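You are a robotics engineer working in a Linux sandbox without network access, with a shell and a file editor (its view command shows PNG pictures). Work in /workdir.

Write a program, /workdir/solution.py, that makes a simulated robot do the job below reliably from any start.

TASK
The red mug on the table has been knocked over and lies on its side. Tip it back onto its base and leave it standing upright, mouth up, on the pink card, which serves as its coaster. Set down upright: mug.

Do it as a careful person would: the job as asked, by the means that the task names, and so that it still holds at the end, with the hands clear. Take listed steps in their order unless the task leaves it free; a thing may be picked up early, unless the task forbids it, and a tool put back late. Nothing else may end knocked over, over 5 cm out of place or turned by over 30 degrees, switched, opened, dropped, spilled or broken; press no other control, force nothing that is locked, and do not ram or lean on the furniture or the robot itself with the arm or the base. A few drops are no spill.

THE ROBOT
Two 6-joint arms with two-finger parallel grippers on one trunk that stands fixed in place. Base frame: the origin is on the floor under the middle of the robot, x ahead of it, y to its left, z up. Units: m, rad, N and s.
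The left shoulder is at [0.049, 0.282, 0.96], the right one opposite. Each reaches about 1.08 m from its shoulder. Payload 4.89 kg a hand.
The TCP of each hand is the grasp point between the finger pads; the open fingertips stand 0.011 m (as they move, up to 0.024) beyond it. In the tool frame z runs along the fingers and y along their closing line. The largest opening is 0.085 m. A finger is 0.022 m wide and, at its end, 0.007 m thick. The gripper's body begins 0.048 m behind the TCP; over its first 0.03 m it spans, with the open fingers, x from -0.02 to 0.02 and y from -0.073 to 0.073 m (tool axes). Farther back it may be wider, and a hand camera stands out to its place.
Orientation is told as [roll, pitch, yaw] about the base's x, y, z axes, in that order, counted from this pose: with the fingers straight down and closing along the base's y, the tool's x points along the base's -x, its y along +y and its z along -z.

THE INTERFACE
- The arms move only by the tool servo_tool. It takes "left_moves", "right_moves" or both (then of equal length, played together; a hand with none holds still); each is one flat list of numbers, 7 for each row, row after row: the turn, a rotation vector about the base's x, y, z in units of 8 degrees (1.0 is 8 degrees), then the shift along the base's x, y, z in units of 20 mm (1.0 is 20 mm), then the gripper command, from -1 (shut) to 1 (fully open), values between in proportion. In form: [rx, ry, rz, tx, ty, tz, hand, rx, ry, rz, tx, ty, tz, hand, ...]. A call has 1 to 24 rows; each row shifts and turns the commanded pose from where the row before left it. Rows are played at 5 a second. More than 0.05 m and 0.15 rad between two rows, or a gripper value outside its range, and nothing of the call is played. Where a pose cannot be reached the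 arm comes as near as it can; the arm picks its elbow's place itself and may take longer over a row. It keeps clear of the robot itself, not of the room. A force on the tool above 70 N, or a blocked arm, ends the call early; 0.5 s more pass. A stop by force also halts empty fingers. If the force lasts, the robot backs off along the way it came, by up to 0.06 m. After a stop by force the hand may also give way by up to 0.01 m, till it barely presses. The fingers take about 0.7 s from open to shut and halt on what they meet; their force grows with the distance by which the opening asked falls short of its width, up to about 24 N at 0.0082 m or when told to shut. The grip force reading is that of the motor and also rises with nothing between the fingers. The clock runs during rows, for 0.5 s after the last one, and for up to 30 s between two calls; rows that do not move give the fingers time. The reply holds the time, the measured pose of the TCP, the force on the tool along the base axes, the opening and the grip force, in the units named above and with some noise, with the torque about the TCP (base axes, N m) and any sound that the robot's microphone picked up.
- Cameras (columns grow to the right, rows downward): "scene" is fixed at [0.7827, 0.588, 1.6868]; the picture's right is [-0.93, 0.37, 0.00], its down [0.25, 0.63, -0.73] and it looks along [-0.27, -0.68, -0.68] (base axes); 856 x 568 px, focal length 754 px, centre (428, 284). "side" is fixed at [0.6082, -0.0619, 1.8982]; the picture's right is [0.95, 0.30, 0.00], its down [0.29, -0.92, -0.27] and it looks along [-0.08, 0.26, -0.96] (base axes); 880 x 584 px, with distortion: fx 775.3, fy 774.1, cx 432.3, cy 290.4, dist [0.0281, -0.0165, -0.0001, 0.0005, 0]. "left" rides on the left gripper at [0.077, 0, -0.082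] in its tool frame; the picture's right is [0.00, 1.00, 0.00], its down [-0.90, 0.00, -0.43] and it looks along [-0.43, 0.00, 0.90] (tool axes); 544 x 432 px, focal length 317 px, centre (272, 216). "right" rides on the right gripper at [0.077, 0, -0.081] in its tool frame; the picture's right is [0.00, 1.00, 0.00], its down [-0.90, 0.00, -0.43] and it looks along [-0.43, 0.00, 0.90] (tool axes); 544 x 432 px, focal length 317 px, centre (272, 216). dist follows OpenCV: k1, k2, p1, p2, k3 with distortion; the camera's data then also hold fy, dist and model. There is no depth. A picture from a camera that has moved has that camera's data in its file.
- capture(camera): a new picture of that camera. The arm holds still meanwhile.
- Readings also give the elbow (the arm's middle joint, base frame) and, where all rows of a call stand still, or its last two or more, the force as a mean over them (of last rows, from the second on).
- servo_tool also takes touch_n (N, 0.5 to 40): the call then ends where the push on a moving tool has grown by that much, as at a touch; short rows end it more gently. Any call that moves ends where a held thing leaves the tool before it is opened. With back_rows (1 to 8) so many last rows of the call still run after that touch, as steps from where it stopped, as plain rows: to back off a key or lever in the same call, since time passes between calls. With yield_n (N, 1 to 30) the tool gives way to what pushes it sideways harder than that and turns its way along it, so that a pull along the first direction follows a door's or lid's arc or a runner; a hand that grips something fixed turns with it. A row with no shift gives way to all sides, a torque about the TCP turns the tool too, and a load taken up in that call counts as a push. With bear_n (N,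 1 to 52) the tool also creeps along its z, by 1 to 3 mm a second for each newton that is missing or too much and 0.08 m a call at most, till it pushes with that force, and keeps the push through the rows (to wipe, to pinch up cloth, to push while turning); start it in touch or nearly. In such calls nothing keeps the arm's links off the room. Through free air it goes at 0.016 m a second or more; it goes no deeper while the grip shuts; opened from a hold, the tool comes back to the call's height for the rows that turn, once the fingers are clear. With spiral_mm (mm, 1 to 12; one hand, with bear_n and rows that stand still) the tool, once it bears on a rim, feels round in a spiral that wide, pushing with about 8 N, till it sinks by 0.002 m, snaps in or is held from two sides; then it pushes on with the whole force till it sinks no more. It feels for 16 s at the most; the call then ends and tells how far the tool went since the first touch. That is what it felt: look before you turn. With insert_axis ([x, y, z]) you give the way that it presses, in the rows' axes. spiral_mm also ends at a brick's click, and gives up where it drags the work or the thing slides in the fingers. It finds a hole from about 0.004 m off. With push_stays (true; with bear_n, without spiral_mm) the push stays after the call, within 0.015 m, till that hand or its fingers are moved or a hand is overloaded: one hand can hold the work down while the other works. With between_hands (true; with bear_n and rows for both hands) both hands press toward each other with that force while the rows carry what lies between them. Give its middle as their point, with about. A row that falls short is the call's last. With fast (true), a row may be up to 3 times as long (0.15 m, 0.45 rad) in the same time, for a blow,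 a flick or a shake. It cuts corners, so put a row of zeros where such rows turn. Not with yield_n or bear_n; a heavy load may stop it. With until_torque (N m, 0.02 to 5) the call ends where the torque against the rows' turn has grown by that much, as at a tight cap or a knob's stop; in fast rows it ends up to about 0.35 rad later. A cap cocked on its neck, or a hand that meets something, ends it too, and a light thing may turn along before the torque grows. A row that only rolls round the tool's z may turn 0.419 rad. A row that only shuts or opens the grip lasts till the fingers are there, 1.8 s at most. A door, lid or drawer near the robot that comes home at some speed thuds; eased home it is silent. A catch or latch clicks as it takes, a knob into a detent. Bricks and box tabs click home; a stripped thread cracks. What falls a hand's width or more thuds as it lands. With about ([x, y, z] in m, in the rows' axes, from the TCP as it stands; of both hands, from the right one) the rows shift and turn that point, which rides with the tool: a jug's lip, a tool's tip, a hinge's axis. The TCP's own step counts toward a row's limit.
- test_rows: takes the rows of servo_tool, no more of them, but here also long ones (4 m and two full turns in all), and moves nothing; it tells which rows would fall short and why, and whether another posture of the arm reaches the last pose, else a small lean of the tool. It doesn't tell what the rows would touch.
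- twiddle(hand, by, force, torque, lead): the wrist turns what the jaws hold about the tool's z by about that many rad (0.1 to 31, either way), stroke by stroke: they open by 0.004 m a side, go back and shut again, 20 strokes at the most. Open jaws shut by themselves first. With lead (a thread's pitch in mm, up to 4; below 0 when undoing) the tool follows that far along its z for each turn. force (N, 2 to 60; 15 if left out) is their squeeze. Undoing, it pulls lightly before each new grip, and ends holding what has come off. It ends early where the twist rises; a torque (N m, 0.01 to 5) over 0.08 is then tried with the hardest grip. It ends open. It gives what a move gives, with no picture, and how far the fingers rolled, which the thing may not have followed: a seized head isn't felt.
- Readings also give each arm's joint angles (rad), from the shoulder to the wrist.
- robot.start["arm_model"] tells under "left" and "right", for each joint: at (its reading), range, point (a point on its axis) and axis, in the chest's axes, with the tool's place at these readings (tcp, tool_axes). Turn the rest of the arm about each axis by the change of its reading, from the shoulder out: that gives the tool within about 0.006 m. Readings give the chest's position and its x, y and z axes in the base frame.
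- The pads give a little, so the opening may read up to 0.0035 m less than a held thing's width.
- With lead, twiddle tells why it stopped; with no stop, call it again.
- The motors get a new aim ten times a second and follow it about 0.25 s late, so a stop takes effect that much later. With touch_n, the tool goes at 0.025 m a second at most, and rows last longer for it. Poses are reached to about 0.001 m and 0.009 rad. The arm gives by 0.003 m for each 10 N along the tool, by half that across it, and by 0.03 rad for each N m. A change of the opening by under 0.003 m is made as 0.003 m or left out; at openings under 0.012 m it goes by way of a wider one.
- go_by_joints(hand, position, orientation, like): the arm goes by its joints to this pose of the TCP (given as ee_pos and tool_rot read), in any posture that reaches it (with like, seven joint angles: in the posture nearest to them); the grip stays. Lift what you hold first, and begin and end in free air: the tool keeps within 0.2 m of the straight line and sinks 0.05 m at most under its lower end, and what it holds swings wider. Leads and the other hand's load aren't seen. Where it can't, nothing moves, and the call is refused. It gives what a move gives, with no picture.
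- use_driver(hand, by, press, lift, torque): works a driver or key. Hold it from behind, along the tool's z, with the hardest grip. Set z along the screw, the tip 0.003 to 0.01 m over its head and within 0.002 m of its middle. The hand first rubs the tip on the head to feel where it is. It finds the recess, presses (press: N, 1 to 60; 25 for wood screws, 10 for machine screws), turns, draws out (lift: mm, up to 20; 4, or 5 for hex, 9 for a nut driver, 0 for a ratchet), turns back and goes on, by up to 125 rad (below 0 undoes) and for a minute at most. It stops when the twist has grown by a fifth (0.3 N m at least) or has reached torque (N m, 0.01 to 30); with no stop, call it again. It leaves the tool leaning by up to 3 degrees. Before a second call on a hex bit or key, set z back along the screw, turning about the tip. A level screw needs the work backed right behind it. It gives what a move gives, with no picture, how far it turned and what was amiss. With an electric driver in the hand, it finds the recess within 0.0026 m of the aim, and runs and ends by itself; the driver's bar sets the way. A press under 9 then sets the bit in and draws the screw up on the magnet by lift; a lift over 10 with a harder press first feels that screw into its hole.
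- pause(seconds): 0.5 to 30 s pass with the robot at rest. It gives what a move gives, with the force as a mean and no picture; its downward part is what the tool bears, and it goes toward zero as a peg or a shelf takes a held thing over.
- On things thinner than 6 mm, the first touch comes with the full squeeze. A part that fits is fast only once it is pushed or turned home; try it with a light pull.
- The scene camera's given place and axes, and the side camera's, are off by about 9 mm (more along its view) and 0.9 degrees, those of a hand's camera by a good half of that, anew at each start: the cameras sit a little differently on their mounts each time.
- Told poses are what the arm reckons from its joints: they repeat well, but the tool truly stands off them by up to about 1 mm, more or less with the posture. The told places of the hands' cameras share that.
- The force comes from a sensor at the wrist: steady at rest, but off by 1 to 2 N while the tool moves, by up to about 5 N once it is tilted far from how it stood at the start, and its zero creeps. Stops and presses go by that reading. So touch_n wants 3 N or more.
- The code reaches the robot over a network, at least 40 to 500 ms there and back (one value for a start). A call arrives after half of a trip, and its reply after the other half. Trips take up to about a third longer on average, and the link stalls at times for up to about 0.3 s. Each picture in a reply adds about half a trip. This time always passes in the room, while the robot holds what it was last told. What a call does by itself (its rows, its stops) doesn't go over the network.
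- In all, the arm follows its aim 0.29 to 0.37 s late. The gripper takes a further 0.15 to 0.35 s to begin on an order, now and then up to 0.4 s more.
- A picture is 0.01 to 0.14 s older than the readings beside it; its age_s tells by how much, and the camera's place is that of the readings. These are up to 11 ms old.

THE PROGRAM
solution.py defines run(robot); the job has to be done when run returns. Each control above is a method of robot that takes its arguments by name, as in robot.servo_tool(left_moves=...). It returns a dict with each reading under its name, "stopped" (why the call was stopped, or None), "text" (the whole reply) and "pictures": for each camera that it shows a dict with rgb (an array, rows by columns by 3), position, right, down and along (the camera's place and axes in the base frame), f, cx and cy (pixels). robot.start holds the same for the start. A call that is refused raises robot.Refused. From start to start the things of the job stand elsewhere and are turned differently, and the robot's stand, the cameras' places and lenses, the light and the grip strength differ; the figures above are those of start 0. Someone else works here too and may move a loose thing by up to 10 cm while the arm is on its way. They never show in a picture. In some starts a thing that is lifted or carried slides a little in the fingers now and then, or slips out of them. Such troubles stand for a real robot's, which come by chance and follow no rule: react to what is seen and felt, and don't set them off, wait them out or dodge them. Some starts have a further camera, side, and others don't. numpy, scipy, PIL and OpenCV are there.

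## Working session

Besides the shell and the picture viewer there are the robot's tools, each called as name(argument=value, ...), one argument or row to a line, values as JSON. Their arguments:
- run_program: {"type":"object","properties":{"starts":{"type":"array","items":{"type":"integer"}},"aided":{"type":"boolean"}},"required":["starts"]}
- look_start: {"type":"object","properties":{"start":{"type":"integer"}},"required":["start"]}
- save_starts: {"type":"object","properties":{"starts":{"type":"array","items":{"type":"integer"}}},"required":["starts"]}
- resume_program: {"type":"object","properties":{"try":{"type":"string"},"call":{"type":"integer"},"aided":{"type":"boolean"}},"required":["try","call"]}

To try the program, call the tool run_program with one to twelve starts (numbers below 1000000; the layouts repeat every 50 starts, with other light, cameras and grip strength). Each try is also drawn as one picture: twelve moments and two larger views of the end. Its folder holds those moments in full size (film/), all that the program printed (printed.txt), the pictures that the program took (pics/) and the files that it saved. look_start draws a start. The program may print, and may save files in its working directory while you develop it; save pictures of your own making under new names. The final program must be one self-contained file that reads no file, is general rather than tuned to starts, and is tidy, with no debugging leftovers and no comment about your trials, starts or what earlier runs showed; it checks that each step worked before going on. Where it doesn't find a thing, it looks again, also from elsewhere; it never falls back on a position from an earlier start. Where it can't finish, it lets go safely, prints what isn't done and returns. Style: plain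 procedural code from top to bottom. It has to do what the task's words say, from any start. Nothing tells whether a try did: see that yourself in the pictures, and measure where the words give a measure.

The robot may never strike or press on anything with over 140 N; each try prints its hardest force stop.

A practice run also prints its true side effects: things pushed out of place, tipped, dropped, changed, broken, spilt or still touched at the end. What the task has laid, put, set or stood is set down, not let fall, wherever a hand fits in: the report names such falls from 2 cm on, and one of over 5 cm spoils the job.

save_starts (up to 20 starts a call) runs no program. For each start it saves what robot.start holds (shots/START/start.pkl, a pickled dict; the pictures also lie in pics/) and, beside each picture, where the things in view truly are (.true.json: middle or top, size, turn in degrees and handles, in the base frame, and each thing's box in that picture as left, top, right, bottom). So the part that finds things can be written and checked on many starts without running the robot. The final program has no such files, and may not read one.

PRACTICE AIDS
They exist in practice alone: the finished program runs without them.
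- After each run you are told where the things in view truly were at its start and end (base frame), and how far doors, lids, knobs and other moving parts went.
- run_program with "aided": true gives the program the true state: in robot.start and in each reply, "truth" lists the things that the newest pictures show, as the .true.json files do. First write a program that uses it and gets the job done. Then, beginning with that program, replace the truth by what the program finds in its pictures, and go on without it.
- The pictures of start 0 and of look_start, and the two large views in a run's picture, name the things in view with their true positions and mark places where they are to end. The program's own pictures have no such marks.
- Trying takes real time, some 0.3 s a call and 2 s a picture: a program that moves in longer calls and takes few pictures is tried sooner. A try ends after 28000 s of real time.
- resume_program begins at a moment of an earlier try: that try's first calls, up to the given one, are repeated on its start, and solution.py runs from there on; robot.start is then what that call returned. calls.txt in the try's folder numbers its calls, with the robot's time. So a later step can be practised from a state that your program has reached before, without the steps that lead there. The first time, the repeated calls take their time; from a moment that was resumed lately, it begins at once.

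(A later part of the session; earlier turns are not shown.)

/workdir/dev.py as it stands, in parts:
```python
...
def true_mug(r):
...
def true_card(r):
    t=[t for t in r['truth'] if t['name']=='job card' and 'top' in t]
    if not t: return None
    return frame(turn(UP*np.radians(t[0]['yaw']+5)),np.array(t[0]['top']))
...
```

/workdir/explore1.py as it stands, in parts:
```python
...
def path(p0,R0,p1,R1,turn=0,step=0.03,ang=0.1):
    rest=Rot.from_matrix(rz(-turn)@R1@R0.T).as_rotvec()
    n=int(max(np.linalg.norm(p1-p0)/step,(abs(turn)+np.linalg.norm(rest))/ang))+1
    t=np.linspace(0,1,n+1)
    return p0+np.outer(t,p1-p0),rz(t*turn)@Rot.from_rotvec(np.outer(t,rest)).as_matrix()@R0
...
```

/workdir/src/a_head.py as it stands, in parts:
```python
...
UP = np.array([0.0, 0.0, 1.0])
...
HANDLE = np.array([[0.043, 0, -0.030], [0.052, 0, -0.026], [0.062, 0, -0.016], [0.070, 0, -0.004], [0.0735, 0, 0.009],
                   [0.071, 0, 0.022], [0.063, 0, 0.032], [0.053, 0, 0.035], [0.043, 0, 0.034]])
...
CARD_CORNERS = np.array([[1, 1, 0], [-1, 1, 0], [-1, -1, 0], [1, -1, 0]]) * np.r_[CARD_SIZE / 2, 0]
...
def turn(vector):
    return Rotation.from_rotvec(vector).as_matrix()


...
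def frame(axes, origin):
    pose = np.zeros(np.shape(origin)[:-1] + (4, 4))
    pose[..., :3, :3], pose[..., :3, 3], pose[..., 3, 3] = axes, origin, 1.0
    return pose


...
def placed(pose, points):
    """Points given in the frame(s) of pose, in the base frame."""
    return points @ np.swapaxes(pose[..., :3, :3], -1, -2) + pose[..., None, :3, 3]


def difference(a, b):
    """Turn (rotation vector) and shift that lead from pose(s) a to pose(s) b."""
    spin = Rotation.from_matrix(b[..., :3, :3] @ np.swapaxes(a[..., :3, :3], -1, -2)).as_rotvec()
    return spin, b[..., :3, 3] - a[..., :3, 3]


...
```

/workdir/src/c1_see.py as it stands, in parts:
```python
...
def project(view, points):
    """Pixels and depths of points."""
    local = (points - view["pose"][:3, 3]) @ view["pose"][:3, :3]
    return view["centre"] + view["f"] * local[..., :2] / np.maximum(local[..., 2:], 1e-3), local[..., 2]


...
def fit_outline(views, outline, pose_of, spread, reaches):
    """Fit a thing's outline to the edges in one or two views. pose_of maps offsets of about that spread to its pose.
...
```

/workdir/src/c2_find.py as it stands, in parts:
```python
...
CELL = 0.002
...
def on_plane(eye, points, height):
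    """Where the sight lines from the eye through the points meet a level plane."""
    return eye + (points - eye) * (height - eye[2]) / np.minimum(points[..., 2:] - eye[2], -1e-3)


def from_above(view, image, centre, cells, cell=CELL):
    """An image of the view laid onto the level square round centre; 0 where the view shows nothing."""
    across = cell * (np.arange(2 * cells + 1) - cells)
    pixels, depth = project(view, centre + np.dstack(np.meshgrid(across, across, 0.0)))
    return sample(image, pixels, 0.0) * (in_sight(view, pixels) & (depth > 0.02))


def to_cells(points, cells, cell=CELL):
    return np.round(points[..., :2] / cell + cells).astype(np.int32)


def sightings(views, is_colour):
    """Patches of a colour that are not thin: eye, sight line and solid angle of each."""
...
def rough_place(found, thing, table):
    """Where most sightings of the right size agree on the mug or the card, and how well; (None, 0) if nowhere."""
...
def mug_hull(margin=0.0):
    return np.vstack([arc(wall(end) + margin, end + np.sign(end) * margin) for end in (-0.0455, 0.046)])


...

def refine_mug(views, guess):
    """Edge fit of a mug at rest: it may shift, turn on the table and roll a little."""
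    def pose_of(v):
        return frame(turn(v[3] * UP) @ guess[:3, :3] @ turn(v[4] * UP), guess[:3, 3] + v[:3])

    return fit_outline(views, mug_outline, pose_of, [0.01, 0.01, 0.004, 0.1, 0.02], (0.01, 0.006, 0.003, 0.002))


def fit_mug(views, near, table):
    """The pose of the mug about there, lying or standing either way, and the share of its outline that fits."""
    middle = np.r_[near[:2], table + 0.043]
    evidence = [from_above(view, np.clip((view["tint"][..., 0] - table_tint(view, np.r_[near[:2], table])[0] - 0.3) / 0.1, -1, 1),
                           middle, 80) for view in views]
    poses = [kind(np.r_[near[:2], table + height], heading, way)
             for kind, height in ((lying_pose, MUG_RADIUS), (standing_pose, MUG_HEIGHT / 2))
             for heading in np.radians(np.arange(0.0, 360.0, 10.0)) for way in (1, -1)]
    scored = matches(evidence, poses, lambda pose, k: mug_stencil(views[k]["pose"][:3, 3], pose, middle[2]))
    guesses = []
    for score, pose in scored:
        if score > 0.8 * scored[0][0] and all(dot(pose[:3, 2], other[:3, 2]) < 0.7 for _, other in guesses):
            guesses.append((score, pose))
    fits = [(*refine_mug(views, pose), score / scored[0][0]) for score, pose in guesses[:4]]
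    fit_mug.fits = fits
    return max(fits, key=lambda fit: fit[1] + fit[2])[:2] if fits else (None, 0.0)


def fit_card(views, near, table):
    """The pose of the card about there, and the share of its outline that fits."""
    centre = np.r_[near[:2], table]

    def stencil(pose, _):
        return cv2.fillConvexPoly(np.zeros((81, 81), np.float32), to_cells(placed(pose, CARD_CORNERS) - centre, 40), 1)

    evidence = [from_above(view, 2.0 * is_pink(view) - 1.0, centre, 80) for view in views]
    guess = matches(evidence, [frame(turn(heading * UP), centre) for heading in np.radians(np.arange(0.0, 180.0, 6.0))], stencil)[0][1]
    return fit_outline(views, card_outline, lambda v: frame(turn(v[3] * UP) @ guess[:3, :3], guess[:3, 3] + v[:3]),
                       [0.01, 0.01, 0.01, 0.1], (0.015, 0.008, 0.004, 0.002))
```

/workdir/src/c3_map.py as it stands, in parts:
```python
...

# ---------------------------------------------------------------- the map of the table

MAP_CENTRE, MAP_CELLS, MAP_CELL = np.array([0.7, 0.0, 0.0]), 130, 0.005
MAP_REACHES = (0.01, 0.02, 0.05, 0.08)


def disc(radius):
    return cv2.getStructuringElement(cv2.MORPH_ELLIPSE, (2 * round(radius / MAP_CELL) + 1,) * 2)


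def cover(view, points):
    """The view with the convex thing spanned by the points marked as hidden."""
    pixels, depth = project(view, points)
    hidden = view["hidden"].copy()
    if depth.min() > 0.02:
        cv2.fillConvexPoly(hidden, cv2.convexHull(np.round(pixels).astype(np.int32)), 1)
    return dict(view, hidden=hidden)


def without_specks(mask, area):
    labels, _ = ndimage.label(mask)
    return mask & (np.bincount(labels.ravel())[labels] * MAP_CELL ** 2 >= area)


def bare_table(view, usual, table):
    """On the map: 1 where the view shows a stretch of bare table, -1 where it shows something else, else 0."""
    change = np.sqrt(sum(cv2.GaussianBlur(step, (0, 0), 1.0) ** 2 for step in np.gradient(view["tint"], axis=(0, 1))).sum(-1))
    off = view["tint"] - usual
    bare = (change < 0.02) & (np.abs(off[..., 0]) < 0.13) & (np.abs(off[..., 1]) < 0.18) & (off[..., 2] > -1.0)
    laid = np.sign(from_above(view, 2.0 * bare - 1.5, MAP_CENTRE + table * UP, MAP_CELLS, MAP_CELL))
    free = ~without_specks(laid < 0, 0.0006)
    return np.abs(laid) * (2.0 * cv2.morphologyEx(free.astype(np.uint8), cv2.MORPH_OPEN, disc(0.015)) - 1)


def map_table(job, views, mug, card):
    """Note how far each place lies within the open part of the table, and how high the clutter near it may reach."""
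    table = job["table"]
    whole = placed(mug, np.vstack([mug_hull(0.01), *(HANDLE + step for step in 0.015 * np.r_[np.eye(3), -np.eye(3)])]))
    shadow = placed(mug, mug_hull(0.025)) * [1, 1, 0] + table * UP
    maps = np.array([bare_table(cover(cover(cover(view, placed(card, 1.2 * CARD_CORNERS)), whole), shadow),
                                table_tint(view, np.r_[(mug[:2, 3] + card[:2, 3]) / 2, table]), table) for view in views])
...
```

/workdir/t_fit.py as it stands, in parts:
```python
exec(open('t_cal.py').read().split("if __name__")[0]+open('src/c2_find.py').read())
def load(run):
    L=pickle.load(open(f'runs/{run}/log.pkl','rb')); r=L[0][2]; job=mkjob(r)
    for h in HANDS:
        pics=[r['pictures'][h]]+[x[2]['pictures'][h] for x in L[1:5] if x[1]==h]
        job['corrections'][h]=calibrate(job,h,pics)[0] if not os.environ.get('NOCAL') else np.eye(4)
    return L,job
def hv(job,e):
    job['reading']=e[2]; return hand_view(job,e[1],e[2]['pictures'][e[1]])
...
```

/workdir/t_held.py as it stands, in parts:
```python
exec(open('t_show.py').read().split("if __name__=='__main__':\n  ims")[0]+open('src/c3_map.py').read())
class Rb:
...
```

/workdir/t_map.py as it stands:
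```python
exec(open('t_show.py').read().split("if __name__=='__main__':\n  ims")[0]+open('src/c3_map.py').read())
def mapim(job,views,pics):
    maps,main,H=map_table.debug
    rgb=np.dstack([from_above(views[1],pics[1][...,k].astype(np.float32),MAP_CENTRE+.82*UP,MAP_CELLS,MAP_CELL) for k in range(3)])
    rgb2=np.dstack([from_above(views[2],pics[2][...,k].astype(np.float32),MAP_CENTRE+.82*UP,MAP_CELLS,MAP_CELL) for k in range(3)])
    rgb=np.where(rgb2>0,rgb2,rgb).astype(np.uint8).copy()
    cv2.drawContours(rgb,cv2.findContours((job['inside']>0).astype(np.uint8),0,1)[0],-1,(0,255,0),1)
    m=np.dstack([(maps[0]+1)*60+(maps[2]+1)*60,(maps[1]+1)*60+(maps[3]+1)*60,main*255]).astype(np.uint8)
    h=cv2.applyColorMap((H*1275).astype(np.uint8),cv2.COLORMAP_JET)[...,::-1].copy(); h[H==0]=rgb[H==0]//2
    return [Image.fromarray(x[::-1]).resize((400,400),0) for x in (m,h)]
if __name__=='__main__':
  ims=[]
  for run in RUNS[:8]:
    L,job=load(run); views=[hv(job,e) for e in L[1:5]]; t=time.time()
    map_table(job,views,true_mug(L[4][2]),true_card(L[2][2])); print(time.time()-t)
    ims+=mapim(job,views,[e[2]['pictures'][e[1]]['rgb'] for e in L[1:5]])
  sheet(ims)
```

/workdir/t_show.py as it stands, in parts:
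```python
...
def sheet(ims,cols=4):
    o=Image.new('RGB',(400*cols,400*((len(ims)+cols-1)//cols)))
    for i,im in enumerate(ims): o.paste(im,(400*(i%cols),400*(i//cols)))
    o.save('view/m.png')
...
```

run_program(
  starts=[6,7,8,10,11,13,52,53],
  aided=true,
)

```text
start 6: the program ran to its end; ended at 19 s after 16 calls; force stops 0; side effects: none; picture: runs/008_start6/film.png
truly, at the start (base frame, m): mug middle [0.783, 0.019, 0.851], turned -73.0 degrees; job card top [0.406, 0.024, 0.822], turned 155.0 degrees; job card middle [0.406, 0.024, 0.821], turned -20.0 degrees
truly, at the end (base frame, m): mug middle [0.783, 0.019, 0.851], turned -73.0 degrees; job card top [0.406, 0.024, 0.822], turned 155.0 degrees; pronged insert middle [0.615, -0.05, 0.856], slid to 0.0 (shut 0.0, open 0.009); glue bottle middle [0.732, -0.329, 0.907], turned -145.0 degrees; rubber mallet middle [0.944, -0.293, 0.849], turned 135.0 degrees; leg block middle [0.615, -0.05, 0.835], turned 135.0 degrees; third standing dowel middle [0.969, -0.141, 0.856], slid to 0.0 (shut 0.0, open 0.012); pencil middle [0.909, -0.046, 0.824], turned -140.0 degrees; second standing dowel middle [1.039, -0.212, 0.856], slid to 0.0 (shut 0.0, open 0.012); second rail bolt middle [1.061, -0.064, 0.861], slid to 0.0 (shut 0.0, open 0.006); leg plate middle [1.061, -0.064, 0.855], turned 135.0 degrees; dowelled rail middle [1.039, -0.212, 0.835], turned 135.0 degrees
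truly, parts that move: pronged insert slides from 0 (shut) to 9 (open) mm: 0 at the start, 0 to 0 on the way, 0 at the end; third standing dowel slides from 0 (shut) to 12 (open) mm: 0 at the start, 0 to 0 on the way, 0 at the end; second standing dowel slides from 0 (shut) to 12 (open) mm: 0 at the start, 0 to 0 on the way, 0 at the end; second rail bolt slides from 0 (shut) to 6 (open) mm: 0 at the start, 0 to 0 on the way, 0 at the end

start 7: the program ran to its end; ended at 22 s after 16 calls; force stops 0; side effects: none; picture: runs/008_start7/film.png
truly, at the start (base frame, m): mug middle [0.783, 0.019, 0.851], turned -73.0 degrees; job card top [0.571, 0.204, 0.822], turned 17.0 degrees; pronged insert middle [0.615, -0.05, 0.856], slid to 0.0 (shut 0.0, open 0.009); leg block middle [0.615, -0.05, 0.835], turned 135.0 degrees
truly, at the end (base frame, m): mug middle [0.783, 0.019, 0.851], turned -73.0 degrees; job card top [0.571, 0.204, 0.822], turned 17.0 degrees; pronged insert middle [0.615, -0.05, 0.856], slid to 0.0 (shut 0.0, open 0.009); glue bottle middle [0.732, -0.329, 0.907], turned -145.0 degrees; leg block middle [0.615, -0.05, 0.835], turned 135.0 degrees; rubber mallet middle [0.944, -0.293, 0.849], turned 135.0 degrees; third standing dowel middle [0.969, -0.141, 0.856], slid to 0.0 (shut 0.0, open 0.012); pencil middle [0.909, -0.046, 0.824], turned -140.0 degrees; job card middle [0.571, 0.204, 0.821], turned -158.0 degrees; second standing dowel middle [1.039, -0.212, 0.856], slid to 0.0 (shut 0.0, open 0.012); second rail bolt middle [1.061, -0.064, 0.861], slid to 0.0 (shut 0.0, open 0.006); leg plate middle [1.061, -0.064, 0.855], turned 135.0 degrees; dowelled rail middle [1.039, -0.212, 0.835], turned 135.0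 degrees; shelf pin middle [0.816, -0.408, 0.825], turned -3.0 degrees; shelf pin middle [0.851, -0.4, 0.825], turned -56.0 degrees
truly, parts that move: pronged insert slides from 0 (shut) to 9 (open) mm: 0 at the start, 0 to 0 on the way, 0 at the end; third standing dowel slides from 0 (shut) to 12 (open) mm: 0 at the start, 0 to 0 on the way, 0 at the end; second standing dowel slides from 0 (shut) to 12 (open) mm: 0 at the start, 0 to 0 on the way, 0 at the end; second rail bolt slides from 0 (shut) to 6 (open) mm: 0 at the start, 0 to 0 on the way, 0 at the end

start 8: the program ran to its end; ended at 22 s after 16 calls; force stops 0; side effects: none; picture: runs/008_start8/film.png
truly, at the start (base frame, m): mug middle [0.748, 0.055, 0.851], turned -73.0 degrees; job card top [0.596, 0.18, 0.822], turned -18.0 degrees; job card middle [0.596, 0.18, 0.821], turned 167.0 degrees
truly, at the end (base frame, m): mug middle [0.748, 0.055, 0.851], turned -73.0 degrees; job card top [0.596, 0.18, 0.822], turned -18.0 degrees; pronged insert middle [0.58, -0.014, 0.856], slid to 0.0 (shut 0.0, open 0.009); leg block middle [0.58, -0.014, 0.835], turned 135.0 degrees; glue bottle middle [0.696, -0.293, 0.907], turned -145.0 degrees; job card middle [0.596, 0.18, 0.821], turned 167.0 degrees; rubber mallet middle [0.909, -0.258, 0.849], turned 135.0 degrees; third standing dowel middle [0.933, -0.106, 0.856], slid to 0.0 (shut 0.0, open 0.012); pencil middle [0.873, -0.011, 0.824], turned -140.0 degrees; second standing dowel middle [1.004, -0.177, 0.856], slid to 0.0 (shut 0.0, open 0.012); second rail bolt middle [1.025, -0.028, 0.861], slid to 0.0 (shut 0.0, open 0.006); leg plate middle [1.025, -0.028, 0.855], turned 135.0 degrees; shelf pin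 middle [0.78, -0.372, 0.825], turned -3.0 degrees
truly, parts that move: pronged insert slides from 0 (shut) to 9 (open) mm: 0 at the start, 0 to 0 on the way, 0 at the end; third standing dowel slides from 0 (shut) to 12 (open) mm: 0 at the start, 0 to 0 on the way, 0 at the end; second standing dowel slides from 0 (shut) to 12 (open) mm: 0 at the start, 0 to 0 on the way, 0 at the end; second rail bolt slides from 0 (shut) to 6 (open) mm: 0 at the start, 0 to 0 on the way, 0 at the end

start 10: the program ran to its end; ended at 22 s after 16 calls; force stops 0; side effects: none; picture: runs/008_start10/film.png
truly, at the start (base frame, m): mug middle [0.783, 0.019, 0.851], turned -73.0 degrees; job card top [0.416, 0.109, 0.822], turned 101.0 degrees; pronged insert middle [0.615, -0.05, 0.856], slid to 0.0 (shut 0.0, open 0.009); job card middle [0.416, 0.109, 0.821], turned -74.0 degrees; leg block middle [0.615, -0.05, 0.835], turned 135.0 degrees
truly, at the end (base frame, m): mug middle [0.783, 0.019, 0.851], turned -73.0 degrees; job card top [0.416, 0.109, 0.822], turned 101.0 degrees; pronged insert middle [0.615, -0.05, 0.856], slid to 0.0 (shut 0.0, open 0.009); glue bottle middle [0.732, -0.329, 0.907], turned -145.0 degrees; leg block middle [0.615, -0.05, 0.835], turned 135.0 degrees; rubber mallet middle [0.944, -0.293, 0.849], turned 135.0 degrees; third standing dowel middle [0.969, -0.141, 0.856], slid to 0.0 (shut 0.0, open 0.012); pencil middle [0.909, -0.046, 0.824], turned -140.0 degrees; second rail bolt middle [1.061, -0.064, 0.861], slid to 0.0 (shut 0.0, open 0.006); leg plate middle [1.061, -0.064, 0.855], turned 135.0 degrees; shelf pin middle [0.816, -0.408, 0.825], turned -3.0 degrees; shelf pin middle [0.851, -0.4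, 0.825], turned -56.0 degrees
truly, parts that move: pronged insert slides from 0 (shut) to 9 (open) mm: 0 at the start, 0 to 0 on the way, 0 at the end; third standing dowel slides from 0 (shut) to 12 (open) mm: 0 at the start, 0 to 0 on the way, 0 at the end; second rail bolt slides from 0 (shut) to 6 (open) mm: 0 at the start, 0 to 0 on the way, 0 at the end

start 11: the program ran to its end; ended at 18 s after 16 calls; force stops 0; side effects: none; picture: runs/008_start11/film.png
truly, at the start (base frame, m): mug middle [0.783, 0.019, 0.851], turned -73.0 degrees; job card top [0.535, 0.173, 0.822], turned 72.0 degrees; job card middle [0.535, 0.173, 0.821], turned -103.0 degrees
truly, at the end (base frame, m): mug middle [0.783, 0.019, 0.851], turned -73.0 degrees; job card top [0.535, 0.173, 0.822], turned 72.0 degrees; pronged insert middle [0.615, -0.05, 0.856], slid to 0.0 (shut 0.0, open 0.009); glue bottle middle [0.732, -0.329, 0.907], turned -145.0 degrees; leg block middle [0.615, -0.05, 0.835], turned 135.0 degrees; rubber mallet middle [0.944, -0.293, 0.849], turned 135.0 degrees; third standing dowel middle [0.969, -0.141, 0.856], slid to 0.0 (shut 0.0, open 0.012); pencil middle [0.909, -0.046, 0.824], turned -140.0 degrees; job card middle [0.535, 0.173, 0.821], turned -103.0 degrees; second standing dowel middle [1.039, -0.212, 0.856], slid to 0.0 (shut 0.0, open 0.012); second rail bolt middle [1.061, -0.064, 0.861], slid to 0.0 (shut 0.0, open 0.006); leg plate middle [1.061, -0.064, 0.855], turned 135.0 degrees
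truly, parts that move: pronged insert slides from 0 (shut) to 9 (open) mm: 0 at the start, 0 to 0 on the way, 0 at the end; third standing dowel slides from 0 (shut) to 12 (open) mm: 0 at the start, 0 to 0 on the way, 0 at the end; second standing dowel slides from 0 (shut) to 12 (open) mm: 0 at the start, 0 to 0 on the way, 0 at the end; second rail bolt slides from 0 (shut) to 6 (open) mm: 0 at the start, 0 to 0 on the way, 0 at the end

start 13: the program ran to its end; ended at 20 s after 16 calls; force stops 0; side effects: none; picture: runs/008_start13/film.png
truly, at the start (base frame, m): mug middle [0.783, 0.019, 0.851], turned -73.0 degrees; job card top [0.424, 0.069, 0.822], turned 117.0 degrees
truly, at the end (base frame, m): mug middle [0.783, 0.019, 0.851], turned -73.0 degrees; job card top [0.424, 0.069, 0.822], turned 117.0 degrees; pronged insert middle [0.615, -0.05, 0.856], slid to 0.0 (shut 0.0, open 0.009); glue bottle middle [0.732, -0.329, 0.907], turned -145.0 degrees; leg block middle [0.615, -0.05, 0.835], turned 135.0 degrees; rubber mallet middle [0.944, -0.293, 0.849], turned 135.0 degrees; third standing dowel middle [0.969, -0.141, 0.856], slid to 0.0 (shut 0.0, open 0.012); pencil middle [0.909, -0.046, 0.824], turned -140.0 degrees
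truly, parts that move: pronged insert slides from 0 (shut) to 9 (open) mm: 0 at the start, 0 to 0 on the way, 0 at the end; third standing dowel slides from 0 (shut) to 12 (open) mm: 0 at the start, 0 to 0 on the way, 0 at the end

start 52: the program ran to its end; ended at 20 s after 16 calls; force stops 0; side effects: none; picture: runs/008_start52/film.png
truly, at the start (base frame, m): mug middle [0.748, 0.055, 0.851], turned -73.0 degrees; job card top [0.331, 0.064, 0.822], turned -15.0 degrees; pronged insert middle [0.58, -0.014, 0.856], slid to 0.0 (shut 0.0, open 0.009); leg block middle [0.58, -0.014, 0.835], turned 135.0 degrees
truly, at the end (base frame, m): mug middle [0.748, 0.055, 0.851], turned -73.0 degrees; job card top [0.331, 0.064, 0.822], turned -15.0 degrees; pronged insert middle [0.58, -0.014, 0.856], slid to 0.0 (shut 0.0, open 0.009); glue bottle middle [0.696, -0.293, 0.907], turned -145.0 degrees; leg block middle [0.58, -0.014, 0.835], turned 135.0 degrees; rubber mallet middle [0.909, -0.258, 0.849], turned 135.0 degrees; third standing dowel middle [0.933, -0.106, 0.856], slid to 0.0 (shut 0.0, open 0.012); pencil middle [0.873, -0.011, 0.824], turned -140.0 degrees; second standing dowel middle [1.004, -0.177, 0.856], slid to 0.0 (shut 0.0, open 0.012)
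truly, parts that move: pronged insert slides from 0 (shut) to 9 (open) mm: 0 at the start, 0 to 0 on the way, 0 at the end; third standing dowel slides from 0 (shut) to 12 (open) mm: 0 at the start, 0 to 0 on the way, 0 at the end; second standing dowel slides from 0 (shut) to 12 (open) mm: 0 at the start, 0 to 0 on the way, 0 at the end

start 53: the program ran to its end; ended at 18 s after 16 calls; force stops 0; side effects: none; picture: runs/008_start53/film.png
truly, at the start (base frame, m): mug middle [0.783, 0.019, 0.851], turned -73.0 degrees; job card top [0.448, 0.143, 0.822], turned -88.0 degrees; pronged insert middle [0.615, -0.05, 0.856], slid to 0.0 (shut 0.0, open 0.009)
truly, at the end (base frame, m): mug middle [0.783, 0.019, 0.851], turned -73.0 degrees; job card top [0.448, 0.143, 0.822], turned -88.0 degrees; pronged insert middle [0.615, -0.05, 0.856], slid to 0.0 (shut 0.0, open 0.009); glue bottle middle [0.732, -0.329, 0.907], turned -145.0 degrees; leg block middle [0.615, -0.05, 0.835], turned 135.0 degrees; rubber mallet middle [0.944, -0.293, 0.849], turned 135.0 degrees; third standing dowel middle [0.969, -0.141, 0.856], slid to 0.0 (shut 0.0, open 0.012); pencil middle [0.909, -0.046, 0.824], turned -140.0 degrees; second standing dowel middle [1.039, -0.212, 0.856], slid to 0.0 (shut 0.0, open 0.012); second rail bolt middle [1.061, -0.064, 0.861], slid to 0.0 (shut 0.0, open 0.006); leg plate middle [1.061, -0.064, 0.855], turned 135.0 degrees; job card middle [0.448, 0.143, 0.821], turned 97.0 degrees; dowelled rail middle [1.039, -0.212, 0.835], turned 135.0 degrees; shelf pin middle [0.816, -0.408, 0.825], turned -3.0 degrees; shelf pin middle [0.851, -0.4, 0.825], turned -56.0 degrees; shelf pin middle [0.846, -0.412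, 0.825], turned -34.0 degrees
truly, parts that move: pronged insert slides from 0 (shut) to 9 (open) mm: 0 at the start, 0 to 0 on the way, 0 at the end; third standing dowel slides from 0 (shut) to 12 (open) mm: 0 at the start, 0 to 0 on the way, 0 at the end; second standing dowel slides from 0 (shut) to 12 (open) mm: 0 at the start, 0 to 0 on the way, 0 at the end; second rail bolt slides from 0 (shut) to 6 (open) mm: 0 at the start, 0 to 0 on the way, 0 at the end
```

```bash
cd /workdir && cat > t_stereo.py <<'EOF'
exec(open('t_map.py').read().split("if __name__=='__main__':\n  ims")[0])
def relief(pair, table, target):
    first, second = sorted(pair, key=lambda view: view["pose"][1, 3])
    eye, centre, cells = first["pose"][:3, 3], np.r_[target[:2], table], 260
    laid = [np.dstack([from_above(view, view["rgb"][..., k], centre, cells).T for k in range(3)]).astype(np.uint8) for view in (first, second)]
    matcher = cv2.StereoSGBM_create(minDisparity=-24, numDisparities=64, blockSize=5, P1=P1, P2=P2, disp12MaxDiff=1, preFilterCap=31,
                                    uniquenessRatio=UQ, speckleWindowSize=60, speckleRange=1, mode=cv2.STEREO_SGBM_MODE_HH)
    shift = CELL * matcher.compute(*laid) / 16
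    base=second["pose"][1, 3] - eye[1]
    valid = (shift > -24 * CELL) & (cv2.erode(np.minimum(*laid).max(-1), np.ones((5, 9))) > 0)
    h=(eye[2] - table) * shift / (base + shift)
    return laid[0],np.where(valid,h,np.nan)
P1,P2,UQ=200,1600,12
ims=[]
for run in ('008_start6','008_start52','008_start53'):
    L,job=load(run)
    for i in range(1,5):
        pair=[dict(hv(job,e),rgb=cv2.GaussianBlur(e[2]['pictures'][e[1]]['rgb'].astype(np.float32),(0,0),0.7)) for e in (L[i],L[i+4])]
        t=time.time(); im,h=relief(pair,0.82,(true_card if i<3 else true_mug)(L[i][2])[:3,3])
        c=cv2.applyColorMap((np.clip(np.nan_to_num(h)+0.02,0,.2)*1275).astype(np.uint8),cv2.COLORMAP_TURBO)[...,::-1].copy(); c[np.isnan(h)]=0; c[h<-0.05]=90
        ims.append(Image.fromarray((c*0.75+im*0.25).astype(np.uint8)).resize((400,400)))
print(time.time()-t); sheet(ims)
EOF
python3 t_stereo.py
```

```text
0.19452261924743652
```

View /workdir/view/m.png

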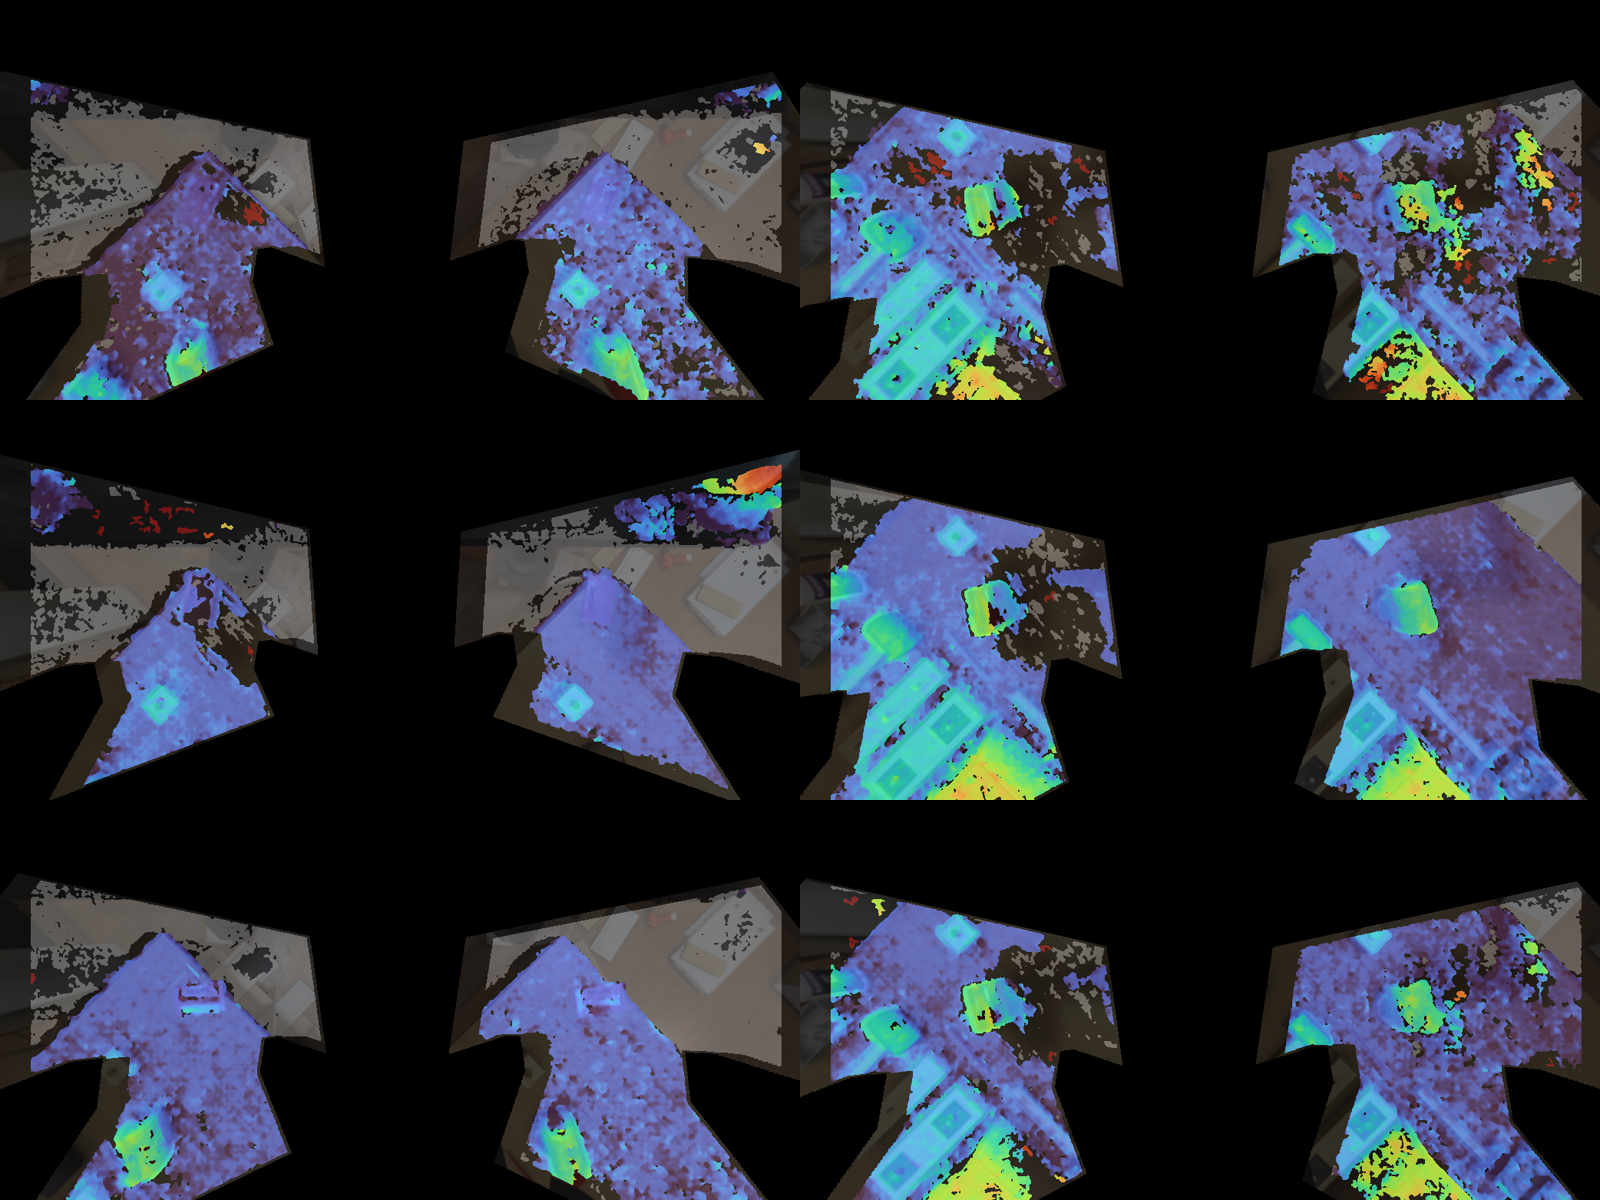

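```bash
cd /workdir && python3 - <<'EOF'
c=open('src/c3_map.py').read()
head=c[:c.index("# ---------------------------------------------------------------- the map")]
new='''# ---------------------------------------------------------------- the map of the table

MAP_CENTRE, MAP_CELLS, MAP_CELL = np.array([0.7, 0.0, 0.0]), 70, 0.01
MAP_REACHES = (0.01, 0.02, 0.05, 0.08)


def disc(radius):
    return cv2.getStructuringElement(cv2.MORPH_ELLIPSE, (2 * round(radius / MAP_CELL) + 1,) * 2)


def map_index(points):
    cells = np.clip(to_cells(points - MAP_CENTRE, MAP_CELLS, MAP_CELL), 0, 2 * MAP_CELLS)
    return cells[..., 1], cells[..., 0]


def ground(job, points, reach):
    """The height of the table or of its clutter within MAP_REACHES[reach] of each point."""
    return job["table"] + job["heights"][(reach, *map_index(points))]


def cover(view, points):
    """The view with the convex thing spanned by the points marked as hidden."""
    pixels, depth = project(view, points)
    hidden = view["hidden"].copy()
    if depth.min() > 0.02:
        cv2.fillConvexPoly(hidden, cv2.convexHull(np.round(pixels).astype(np.int32)), 1)
    return dict(view, hidden=hidden)


def relief(pair, table, cells=340, cell=0.0025):
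    """The heights over the table, per map cell, from two views of one camera that stand side by side along y."""
    first, second = sorted(pair, key=lambda view: view["pose"][1, 3])
    eye, base = first["pose"][:3, 3], second["pose"][1, 3] - first["pose"][1, 3]
    centre = np.r_[MAP_CENTRE[:2], table]
    laid = []
    for view in (first, second):
        detail = view["tint"][..., 2] - cv2.GaussianBlur(view["tint"][..., 2], (0, 0), 4)
        laid.append(from_above(view, np.clip(128 + 400 * detail, 1, 255), centre, cells, cell).T.astype(np.uint8))
    matcher = cv2.StereoSGBM_create(minDisparity=-20, numDisparities=48, blockSize=BS, P1=P1, P2=P2, preFilterCap=31,
                                    uniquenessRatio=UQ, speckleWindowSize=100, speckleRange=1, mode=cv2.STEREO_SGBM_MODE_HH)
    shift = cell * matcher.compute(*laid) / 16
    valid = (shift > -20 * cell) & (cv2.erode(np.minimum(*laid), np.ones((7, 7))) > 0)
    height = (eye[2] - table) * shift[valid] / (base + shift[valid])
    points = on_plane(eye, centre + cell * np.c_[np.argwhere(valid) - cells, 0 * height], table + height[:, None])
    heights = np.full((2 * MAP_CELLS + 1,) * 2, -np.inf)
    np.maximum.at(heights, map_index(points[height > -0.03]), height[height > -0.03])
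    return np.where(np.isinf(heights), np.nan, heights)


def map_table(job, pairs, mug):
    """Note how far each place lies within the table's edges, and how high the clutter near it reaches."""
    whole = placed(mug, np.vstack([mug_hull(0.012), *(HANDLE + step for step in 0.018 * np.r_[np.eye(3), -np.eye(3)])]))
    maps = np.array([relief([cover(view, whole) for view in pair], job["table"]) for pair in pairs])
    heights = np.nan_to_num(np.fmin.reduce(maps), nan=-1.0).astype(np.float32)
    labels, _ = ndimage.label(cv2.morphologyEx(heights, cv2.MORPH_OPEN, disc(0.02)) > -0.015)
    top = np.argwhere(labels == 1 + np.argmax(np.bincount(labels.ravel(), minlength=2)[1:]))[:, ::-1]
    top = cv2.convexHull(np.vstack([top, to_cells(whole - MAP_CENTRE, MAP_CELLS, MAP_CELL)]).astype(np.int32))
    job["inside"] = MAP_CELL * ndimage.distance_transform_edt(cv2.fillConvexPoly(np.zeros(heights.shape, np.uint8), top, 1))
    heights = cv2.morphologyEx(heights, cv2.MORPH_OPEN, np.ones((2, 2)))
    heights[heights < 0.015] = 0
    job["heights"] = np.array([cv2.dilate(heights, disc(reach)) for reach in MAP_REACHES])
    map_table.debug = maps, heights
'''
open('src/c3_map.py','w').write(head+new)
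EOF
cat > t_map.py <<'EOF'
exec(open('t_show.py').read().split("if __name__=='__main__':\n  ims")[0]+open('src/c3_map.py').read())
BS,P1,P2,UQ=[int(x) for x in os.environ.get('P','7 400 3000 10').split()]
def colour(h):
    c=cv2.applyColorMap((np.clip(np.nan_to_num(h)+0.02,0,.2)*1275).astype(np.uint8),cv2.COLORMAP_TURBO)[...,::-1].copy(); c[np.isnan(h)]=0; return c
def mapim(job):
    maps,H=map_table.debug
    a=colour(np.fmin.reduce(maps)); b=colour(H); b[H==0]=60
    cv2.drawContours(b,cv2.findContours((job['inside']>0).astype(np.uint8),0,1)[0],-1,(255,255,255),1)
    return [Image.fromarray(x[::-1]).resize((400,400),0) for x in (a,b)]
if __name__=='__main__':
  ims=[]
  for f in sorted(glob.glob('runs/008*')):
    L,job=load(os.path.basename(f)); pairs=[[hv(job,e) for e in (L[i],L[i+4])] for i in range(1,5)]; t=time.time()
    map_table(job,pairs,true_mug(L[4][2])); ims+=mapim(job)
  print(time.time()-t); sheet(ims)
EOF
python3 t_map.py
```

```text
0.5204362869262695
```

View /workdir/view/m.png

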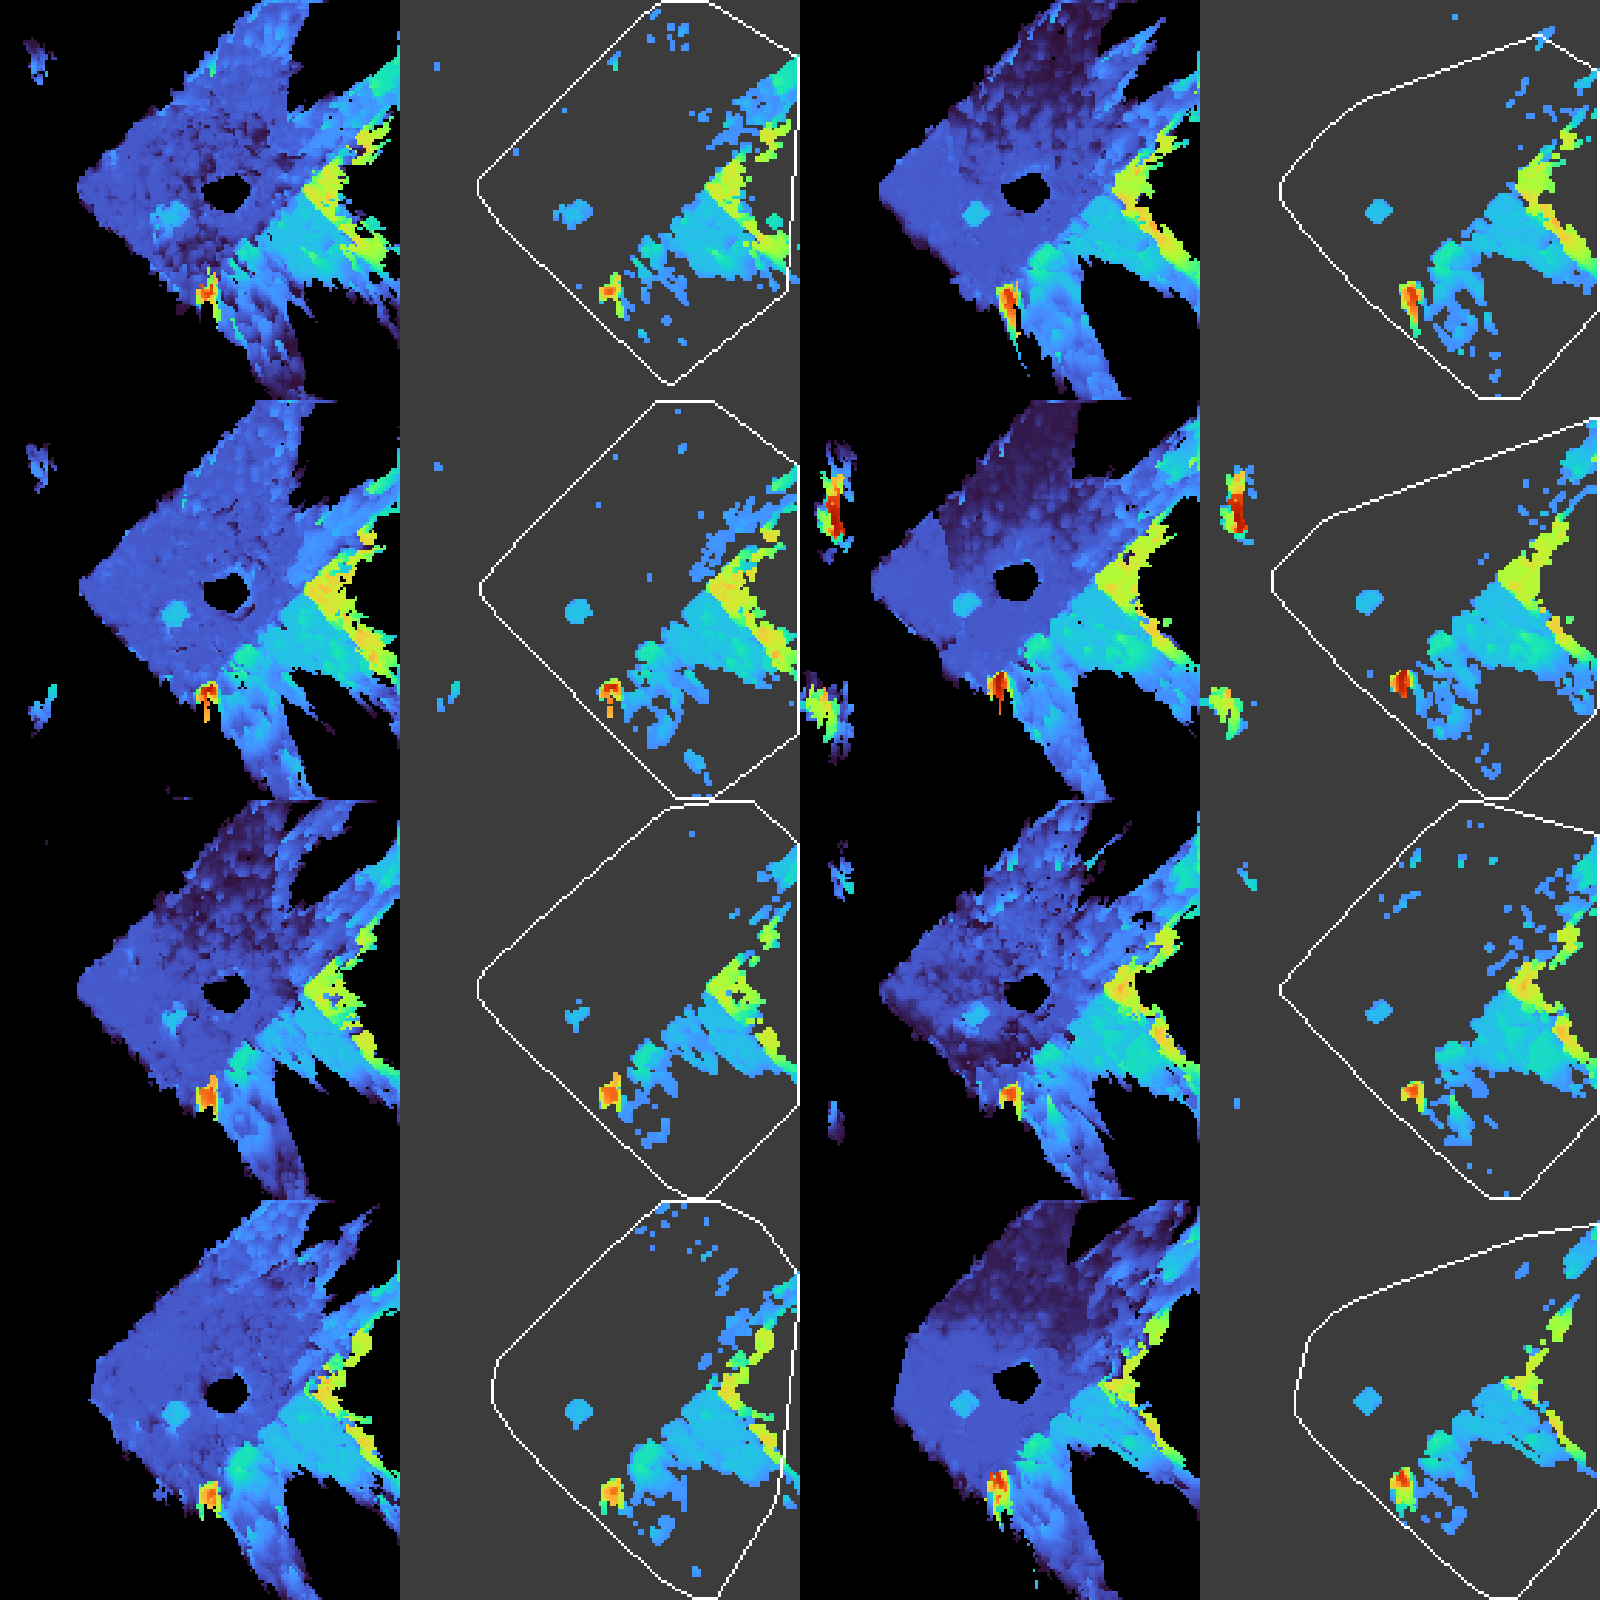

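```bash
cd /workdir && python3 - <<'EOF'
c=open('src/c3_map.py').read()
old=c[c.index("def relief"):]
new='''def without_mug(view, mug):
    handle = [HANDLE + step for step in 0.012 * np.r_[np.eye(3), -np.eye(3)]]
    return cover(cover(view, placed(mug, mug_hull(0.005))), placed(mug, np.vstack(handle)))


def relief(pair, table, cells=340, cell=0.0025):
    """The heights over the table, per map cell, from two views of one camera that stand side by side along y."""
    heights = np.full((2 * MAP_CELLS + 1,) * 2, np.nan, np.float32)
    pair = sorted(pair, key=lambda view: view["pose"][1, 3])
    eye, base, centre = pair[0]["pose"][:3, 3], pair[1]["pose"][:3, 3] - pair[0]["pose"][:3, 3], MAP_CENTRE + table * UP
    details = [view["tint"][..., 2] - cv2.GaussianBlur(view["tint"][..., 2], (0, 0), 4) for view in pair]
    laid = [from_above(view, np.clip(128 + 400 * detail, 1, 255), centre, cells, cell).T.astype(np.uint8)
            for view, detail in zip(pair, details)]
    matcher = cv2.StereoSGBM_create(minDisparity=-20, numDisparities=48, blockSize=7, P1=400, P2=3000, preFilterCap=31,
                                    uniquenessRatio=10, speckleWindowSize=100, speckleRange=1, mode=cv2.STEREO_SGBM_MODE_HH)
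    shift = matcher.compute(*laid) / 16
    valid = (shift > -4) & (cv2.erode(np.minimum(*laid), np.ones((7, 7))) > 0)
    if valid.sum() < 5000 or base[1] < 0.03 or np.hypot(base[0], base[2]) > 0.1 * base[1]:
        return heights
    shift, spots = shift[valid], np.c_[np.argwhere(valid) - cells, np.ones(valid.sum())]
    for tolerance in (1.5, 1.0, 0.6, 0.4):  # level the table's top
        flat = np.abs(shift) < tolerance
        shift -= spots @ np.linalg.lstsq(spots[flat], shift[flat], rcond=None)[0]
    height = (eye[2] - table) * shift / (base[1] / cell + shift)
    np.fmax.at(heights, map_index(on_plane(eye, centre + spots * [cell, cell, 0], table + height[:, None])), height)
    return heights


def map_table(job, pairs, mug, card):
    """Note how far each place lies within the table's edges, and how high the clutter near it reaches."""
    maps = [relief([without_mug(view, mug) for view in pair], job["table"]) for pair in pairs]
    heights = np.nan_to_num(np.fmin.reduce(maps), nan=-1.0)
    for points in (placed(mug, mug_hull(0.012)), placed(card, 0.8 * CARD_CORNERS)):
        cv2.fillConvexPoly(heights, cv2.convexHull(to_cells(points - MAP_CENTRE, MAP_CELLS, MAP_CELL)), 0.0)
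    labels, _ = ndimage.label(cv2.morphologyEx(heights, cv2.MORPH_OPEN, disc(0.02)) > -0.015)
    top = np.argwhere(labels == 1 + np.argmax(np.bincount(labels.ravel(), minlength=2)[1:]))[:, ::-1]
    top = cv2.convexHull(np.vstack([top, to_cells(mug[:3, 3] - MAP_CENTRE, MAP_CELLS, MAP_CELL)]).astype(np.int32))
    job["inside"] = MAP_CELL * ndimage.distance_transform_edt(cv2.fillConvexPoly(np.zeros(heights.shape, np.uint8), top, 1))
    heights *= cv2.morphologyEx(((heights > 0.015) & (job["inside"] > 0)).astype(np.uint8), cv2.MORPH_OPEN, disc(0.01))
    job["heights"] = np.array([cv2.dilate(heights, disc(reach)) for reach in MAP_REACHES])
    map_table.debug = maps, heights
'''
open('src/c3_map.py','w').write(c.replace(old,new))
c=open('src/c2_find.py').read()
c=c.replace('''    """Edge fit of a mug at rest: it may shift, turn on the table and roll a little."""
    def pose_of(v):
        return frame(turn(v[3] * UP) @ guess[:3, :3] @ turn(v[4] * UP), guess[:3, 3] + v[:3])

    return fit_outline(views, mug_outline, pose_of, [0.01, 0.01, 0.004, 0.1, 0.02], (0.01, 0.006, 0.003, 0.002))
''','''    """Edge fit of a thing at rest, which may shift and turn on the table."""
    return fit_outline(views, outline, lambda v: frame(turn(v[3] * UP) @ guess[:3, :3], guess[:3, 3] + v[:3]),
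                       [0.01, 0.01, 0.01, 0.1], (0.015, 0.008, 0.004, 0.002))
''').replace("def refine_mug(views, guess):","def refine(views, outline, guess):").replace("refine_mug(views, pose)","refine(views, mug_outline, pose)")
c=c[:c.index("    return fit_outline(views, card_outline")]+"    return refine(views, card_outline, guess)\n"
c=c.replace("centre, 80) for view in views]\n    guess","centre, 100) for view in views]\n    guess")
open('src/c2_find.py','w').write(c)
t=open('t_map.py').read().replace("true_mug(L[4][2]))","true_mug(L[4][2]),true_card(L[2][2]))")
open('t_map.py','w').write(t)
EOF
cat > t_fit2.py <<'EOF'
exec(open('t_map.py').read().split("if __name__=='__main__':\n  ims")[0])
for run in RUNS[:8]+sorted(os.path.basename(f) for f in glob.glob('runs/008*')):
    L,job=load(run); vs=[hv(job,e) for e in L[3:5]]; tm=true_mug(L[4][2]); s=run
    for z in (0.79,0.85):
        p,sh=fit_mug(vs,tm[:3,3]+[0.02,-0.02,0],z); s+=f' | {(difference(tm,p)[1]*1000).round(0)} {np.degrees(np.linalg.norm(difference(tm,p)[0])):.1f} {sh:.2f}'
    es=[e for e in L if e[0]=='end']
    if es and true_mug(es[0][2]) is not None and true_mug(es[0][2])[2,3]>.8:
        vs=[hv(job,e) for e in es]; tc=true_card(L[2][2]); p,sh=fit_mug(vs,tc[:3,3],.82); vs=[without_mug(v,p) for v in vs]
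        c,sh=fit_card(vs,tc[:3,3],.82); r=rough_place(sightings(vs,is_pink),'card',.82)
        s+=f' | end card {((c-tc)[:3,3]*1000).round(0)} {sh:.2f} rel {((p-c)[:2,3]*1000).round(0)} true {((true_mug(es[0][2])-tc)[:2,3]*1000).round(0)} {r[1]:.1f}'
    print(s)
EOF
python3 t_fit2.py; python3 t_map.py; python3 -c "
from PIL import Image
im=Image.open('/workdir/view/m.png'); im.resize((1000,1000)).save('/workdir/view/m.png')"
```

```text
005_start1 | [ 1. -0.  0.] 0.1 0.91 | [ 1. -0.  0.] 0.1 0.91 | end card [-1. -0.  1.] 0.99 rel [-1.  2.] true [-1.  1.] 1.0
005_start12 | [-0. -2. -2.] 0.2 0.92 | [-0. -2. -2.] 0.2 0.92 | end card [-1. -3. -2.] 0.96 rel [-1.  0.] true [-0.  0.] 0.9
005_start19 | [ 1. -2. -3.] 0.2 0.94 | [ 1. -2. -3.] 0.2 0.94 | end card [-0. -1. -2.] 0.96 rel [-3. -1.] true [-3. -1.] 0.3
005_start2 | [ 1. -1. -4.] 0.1 0.94 | [ 1. -1. -4.] 0.1 0.93 | end card [-1. -1. -4.] 0.92 rel [-0. -2.] true [-0. -2.] 0.7
005_start3 | [ 1. -0. -2.] 0.1 0.92 | [ 1. -0. -2.] 0.1 0.92
005_start4 | [-1. -0.  2.] 0.3 0.84 | [-0. -0.  2.] 0.2 0.85 | end card [-1.  1.  4.] 0.99 rel [-2.  7.] true [-3.  7.] 0.6
005_start5 | [-2. -0. -1.] 0.0 0.88 | [-3. -1. -0.] 0.2 0.88 | end card [-4.  4.  0.] 0.99 rel [ 4. 18.] true [ 2. 23.] 0.9
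005_start9 | [0. 0. 1.] 0.1 0.88 | [0. 0. 1.] 0.1 0.89 | end card [-1.  0.  3.] 0.99 rel [-1. -1.] true [-0. -1.] 1.0
008_start10 | [ 1.  1. -3.] 0.2 0.95 | [ 1.  1. -3.] 0.2 0.95
008_start11 | [ 2. -1. -1.] 0.0 0.91 | [ 2. -1. -1.] 0.1 0.91
008_start13 | [ 1. -1. -0.] 0.0 0.91 | [ 1. -1. -0.] 0.0 0.91
008_start52 | [ 3. -2. -2.] 0.4 0.93 | [ 3. -2. -2.] 0.4 0.93
008_start53 | [-1. -0. -1.] 0.0 0.89 | [-1. -0. -1.] 0.0 0.89
008_start6 | [ 3.  1. -0.] 0.1 0.92 | [ 3.  1. -0.] 0.1 0.92
008_start7 | [ 1. -0. -2.] 0.1 0.93 | [ 1. -0. -2.] 0.1 0.93
008_start8 | [-0. -1. -3.] 0.1 0.91 | [-0. -1. -3.] 0.1 0.91
0.657097339630127
```

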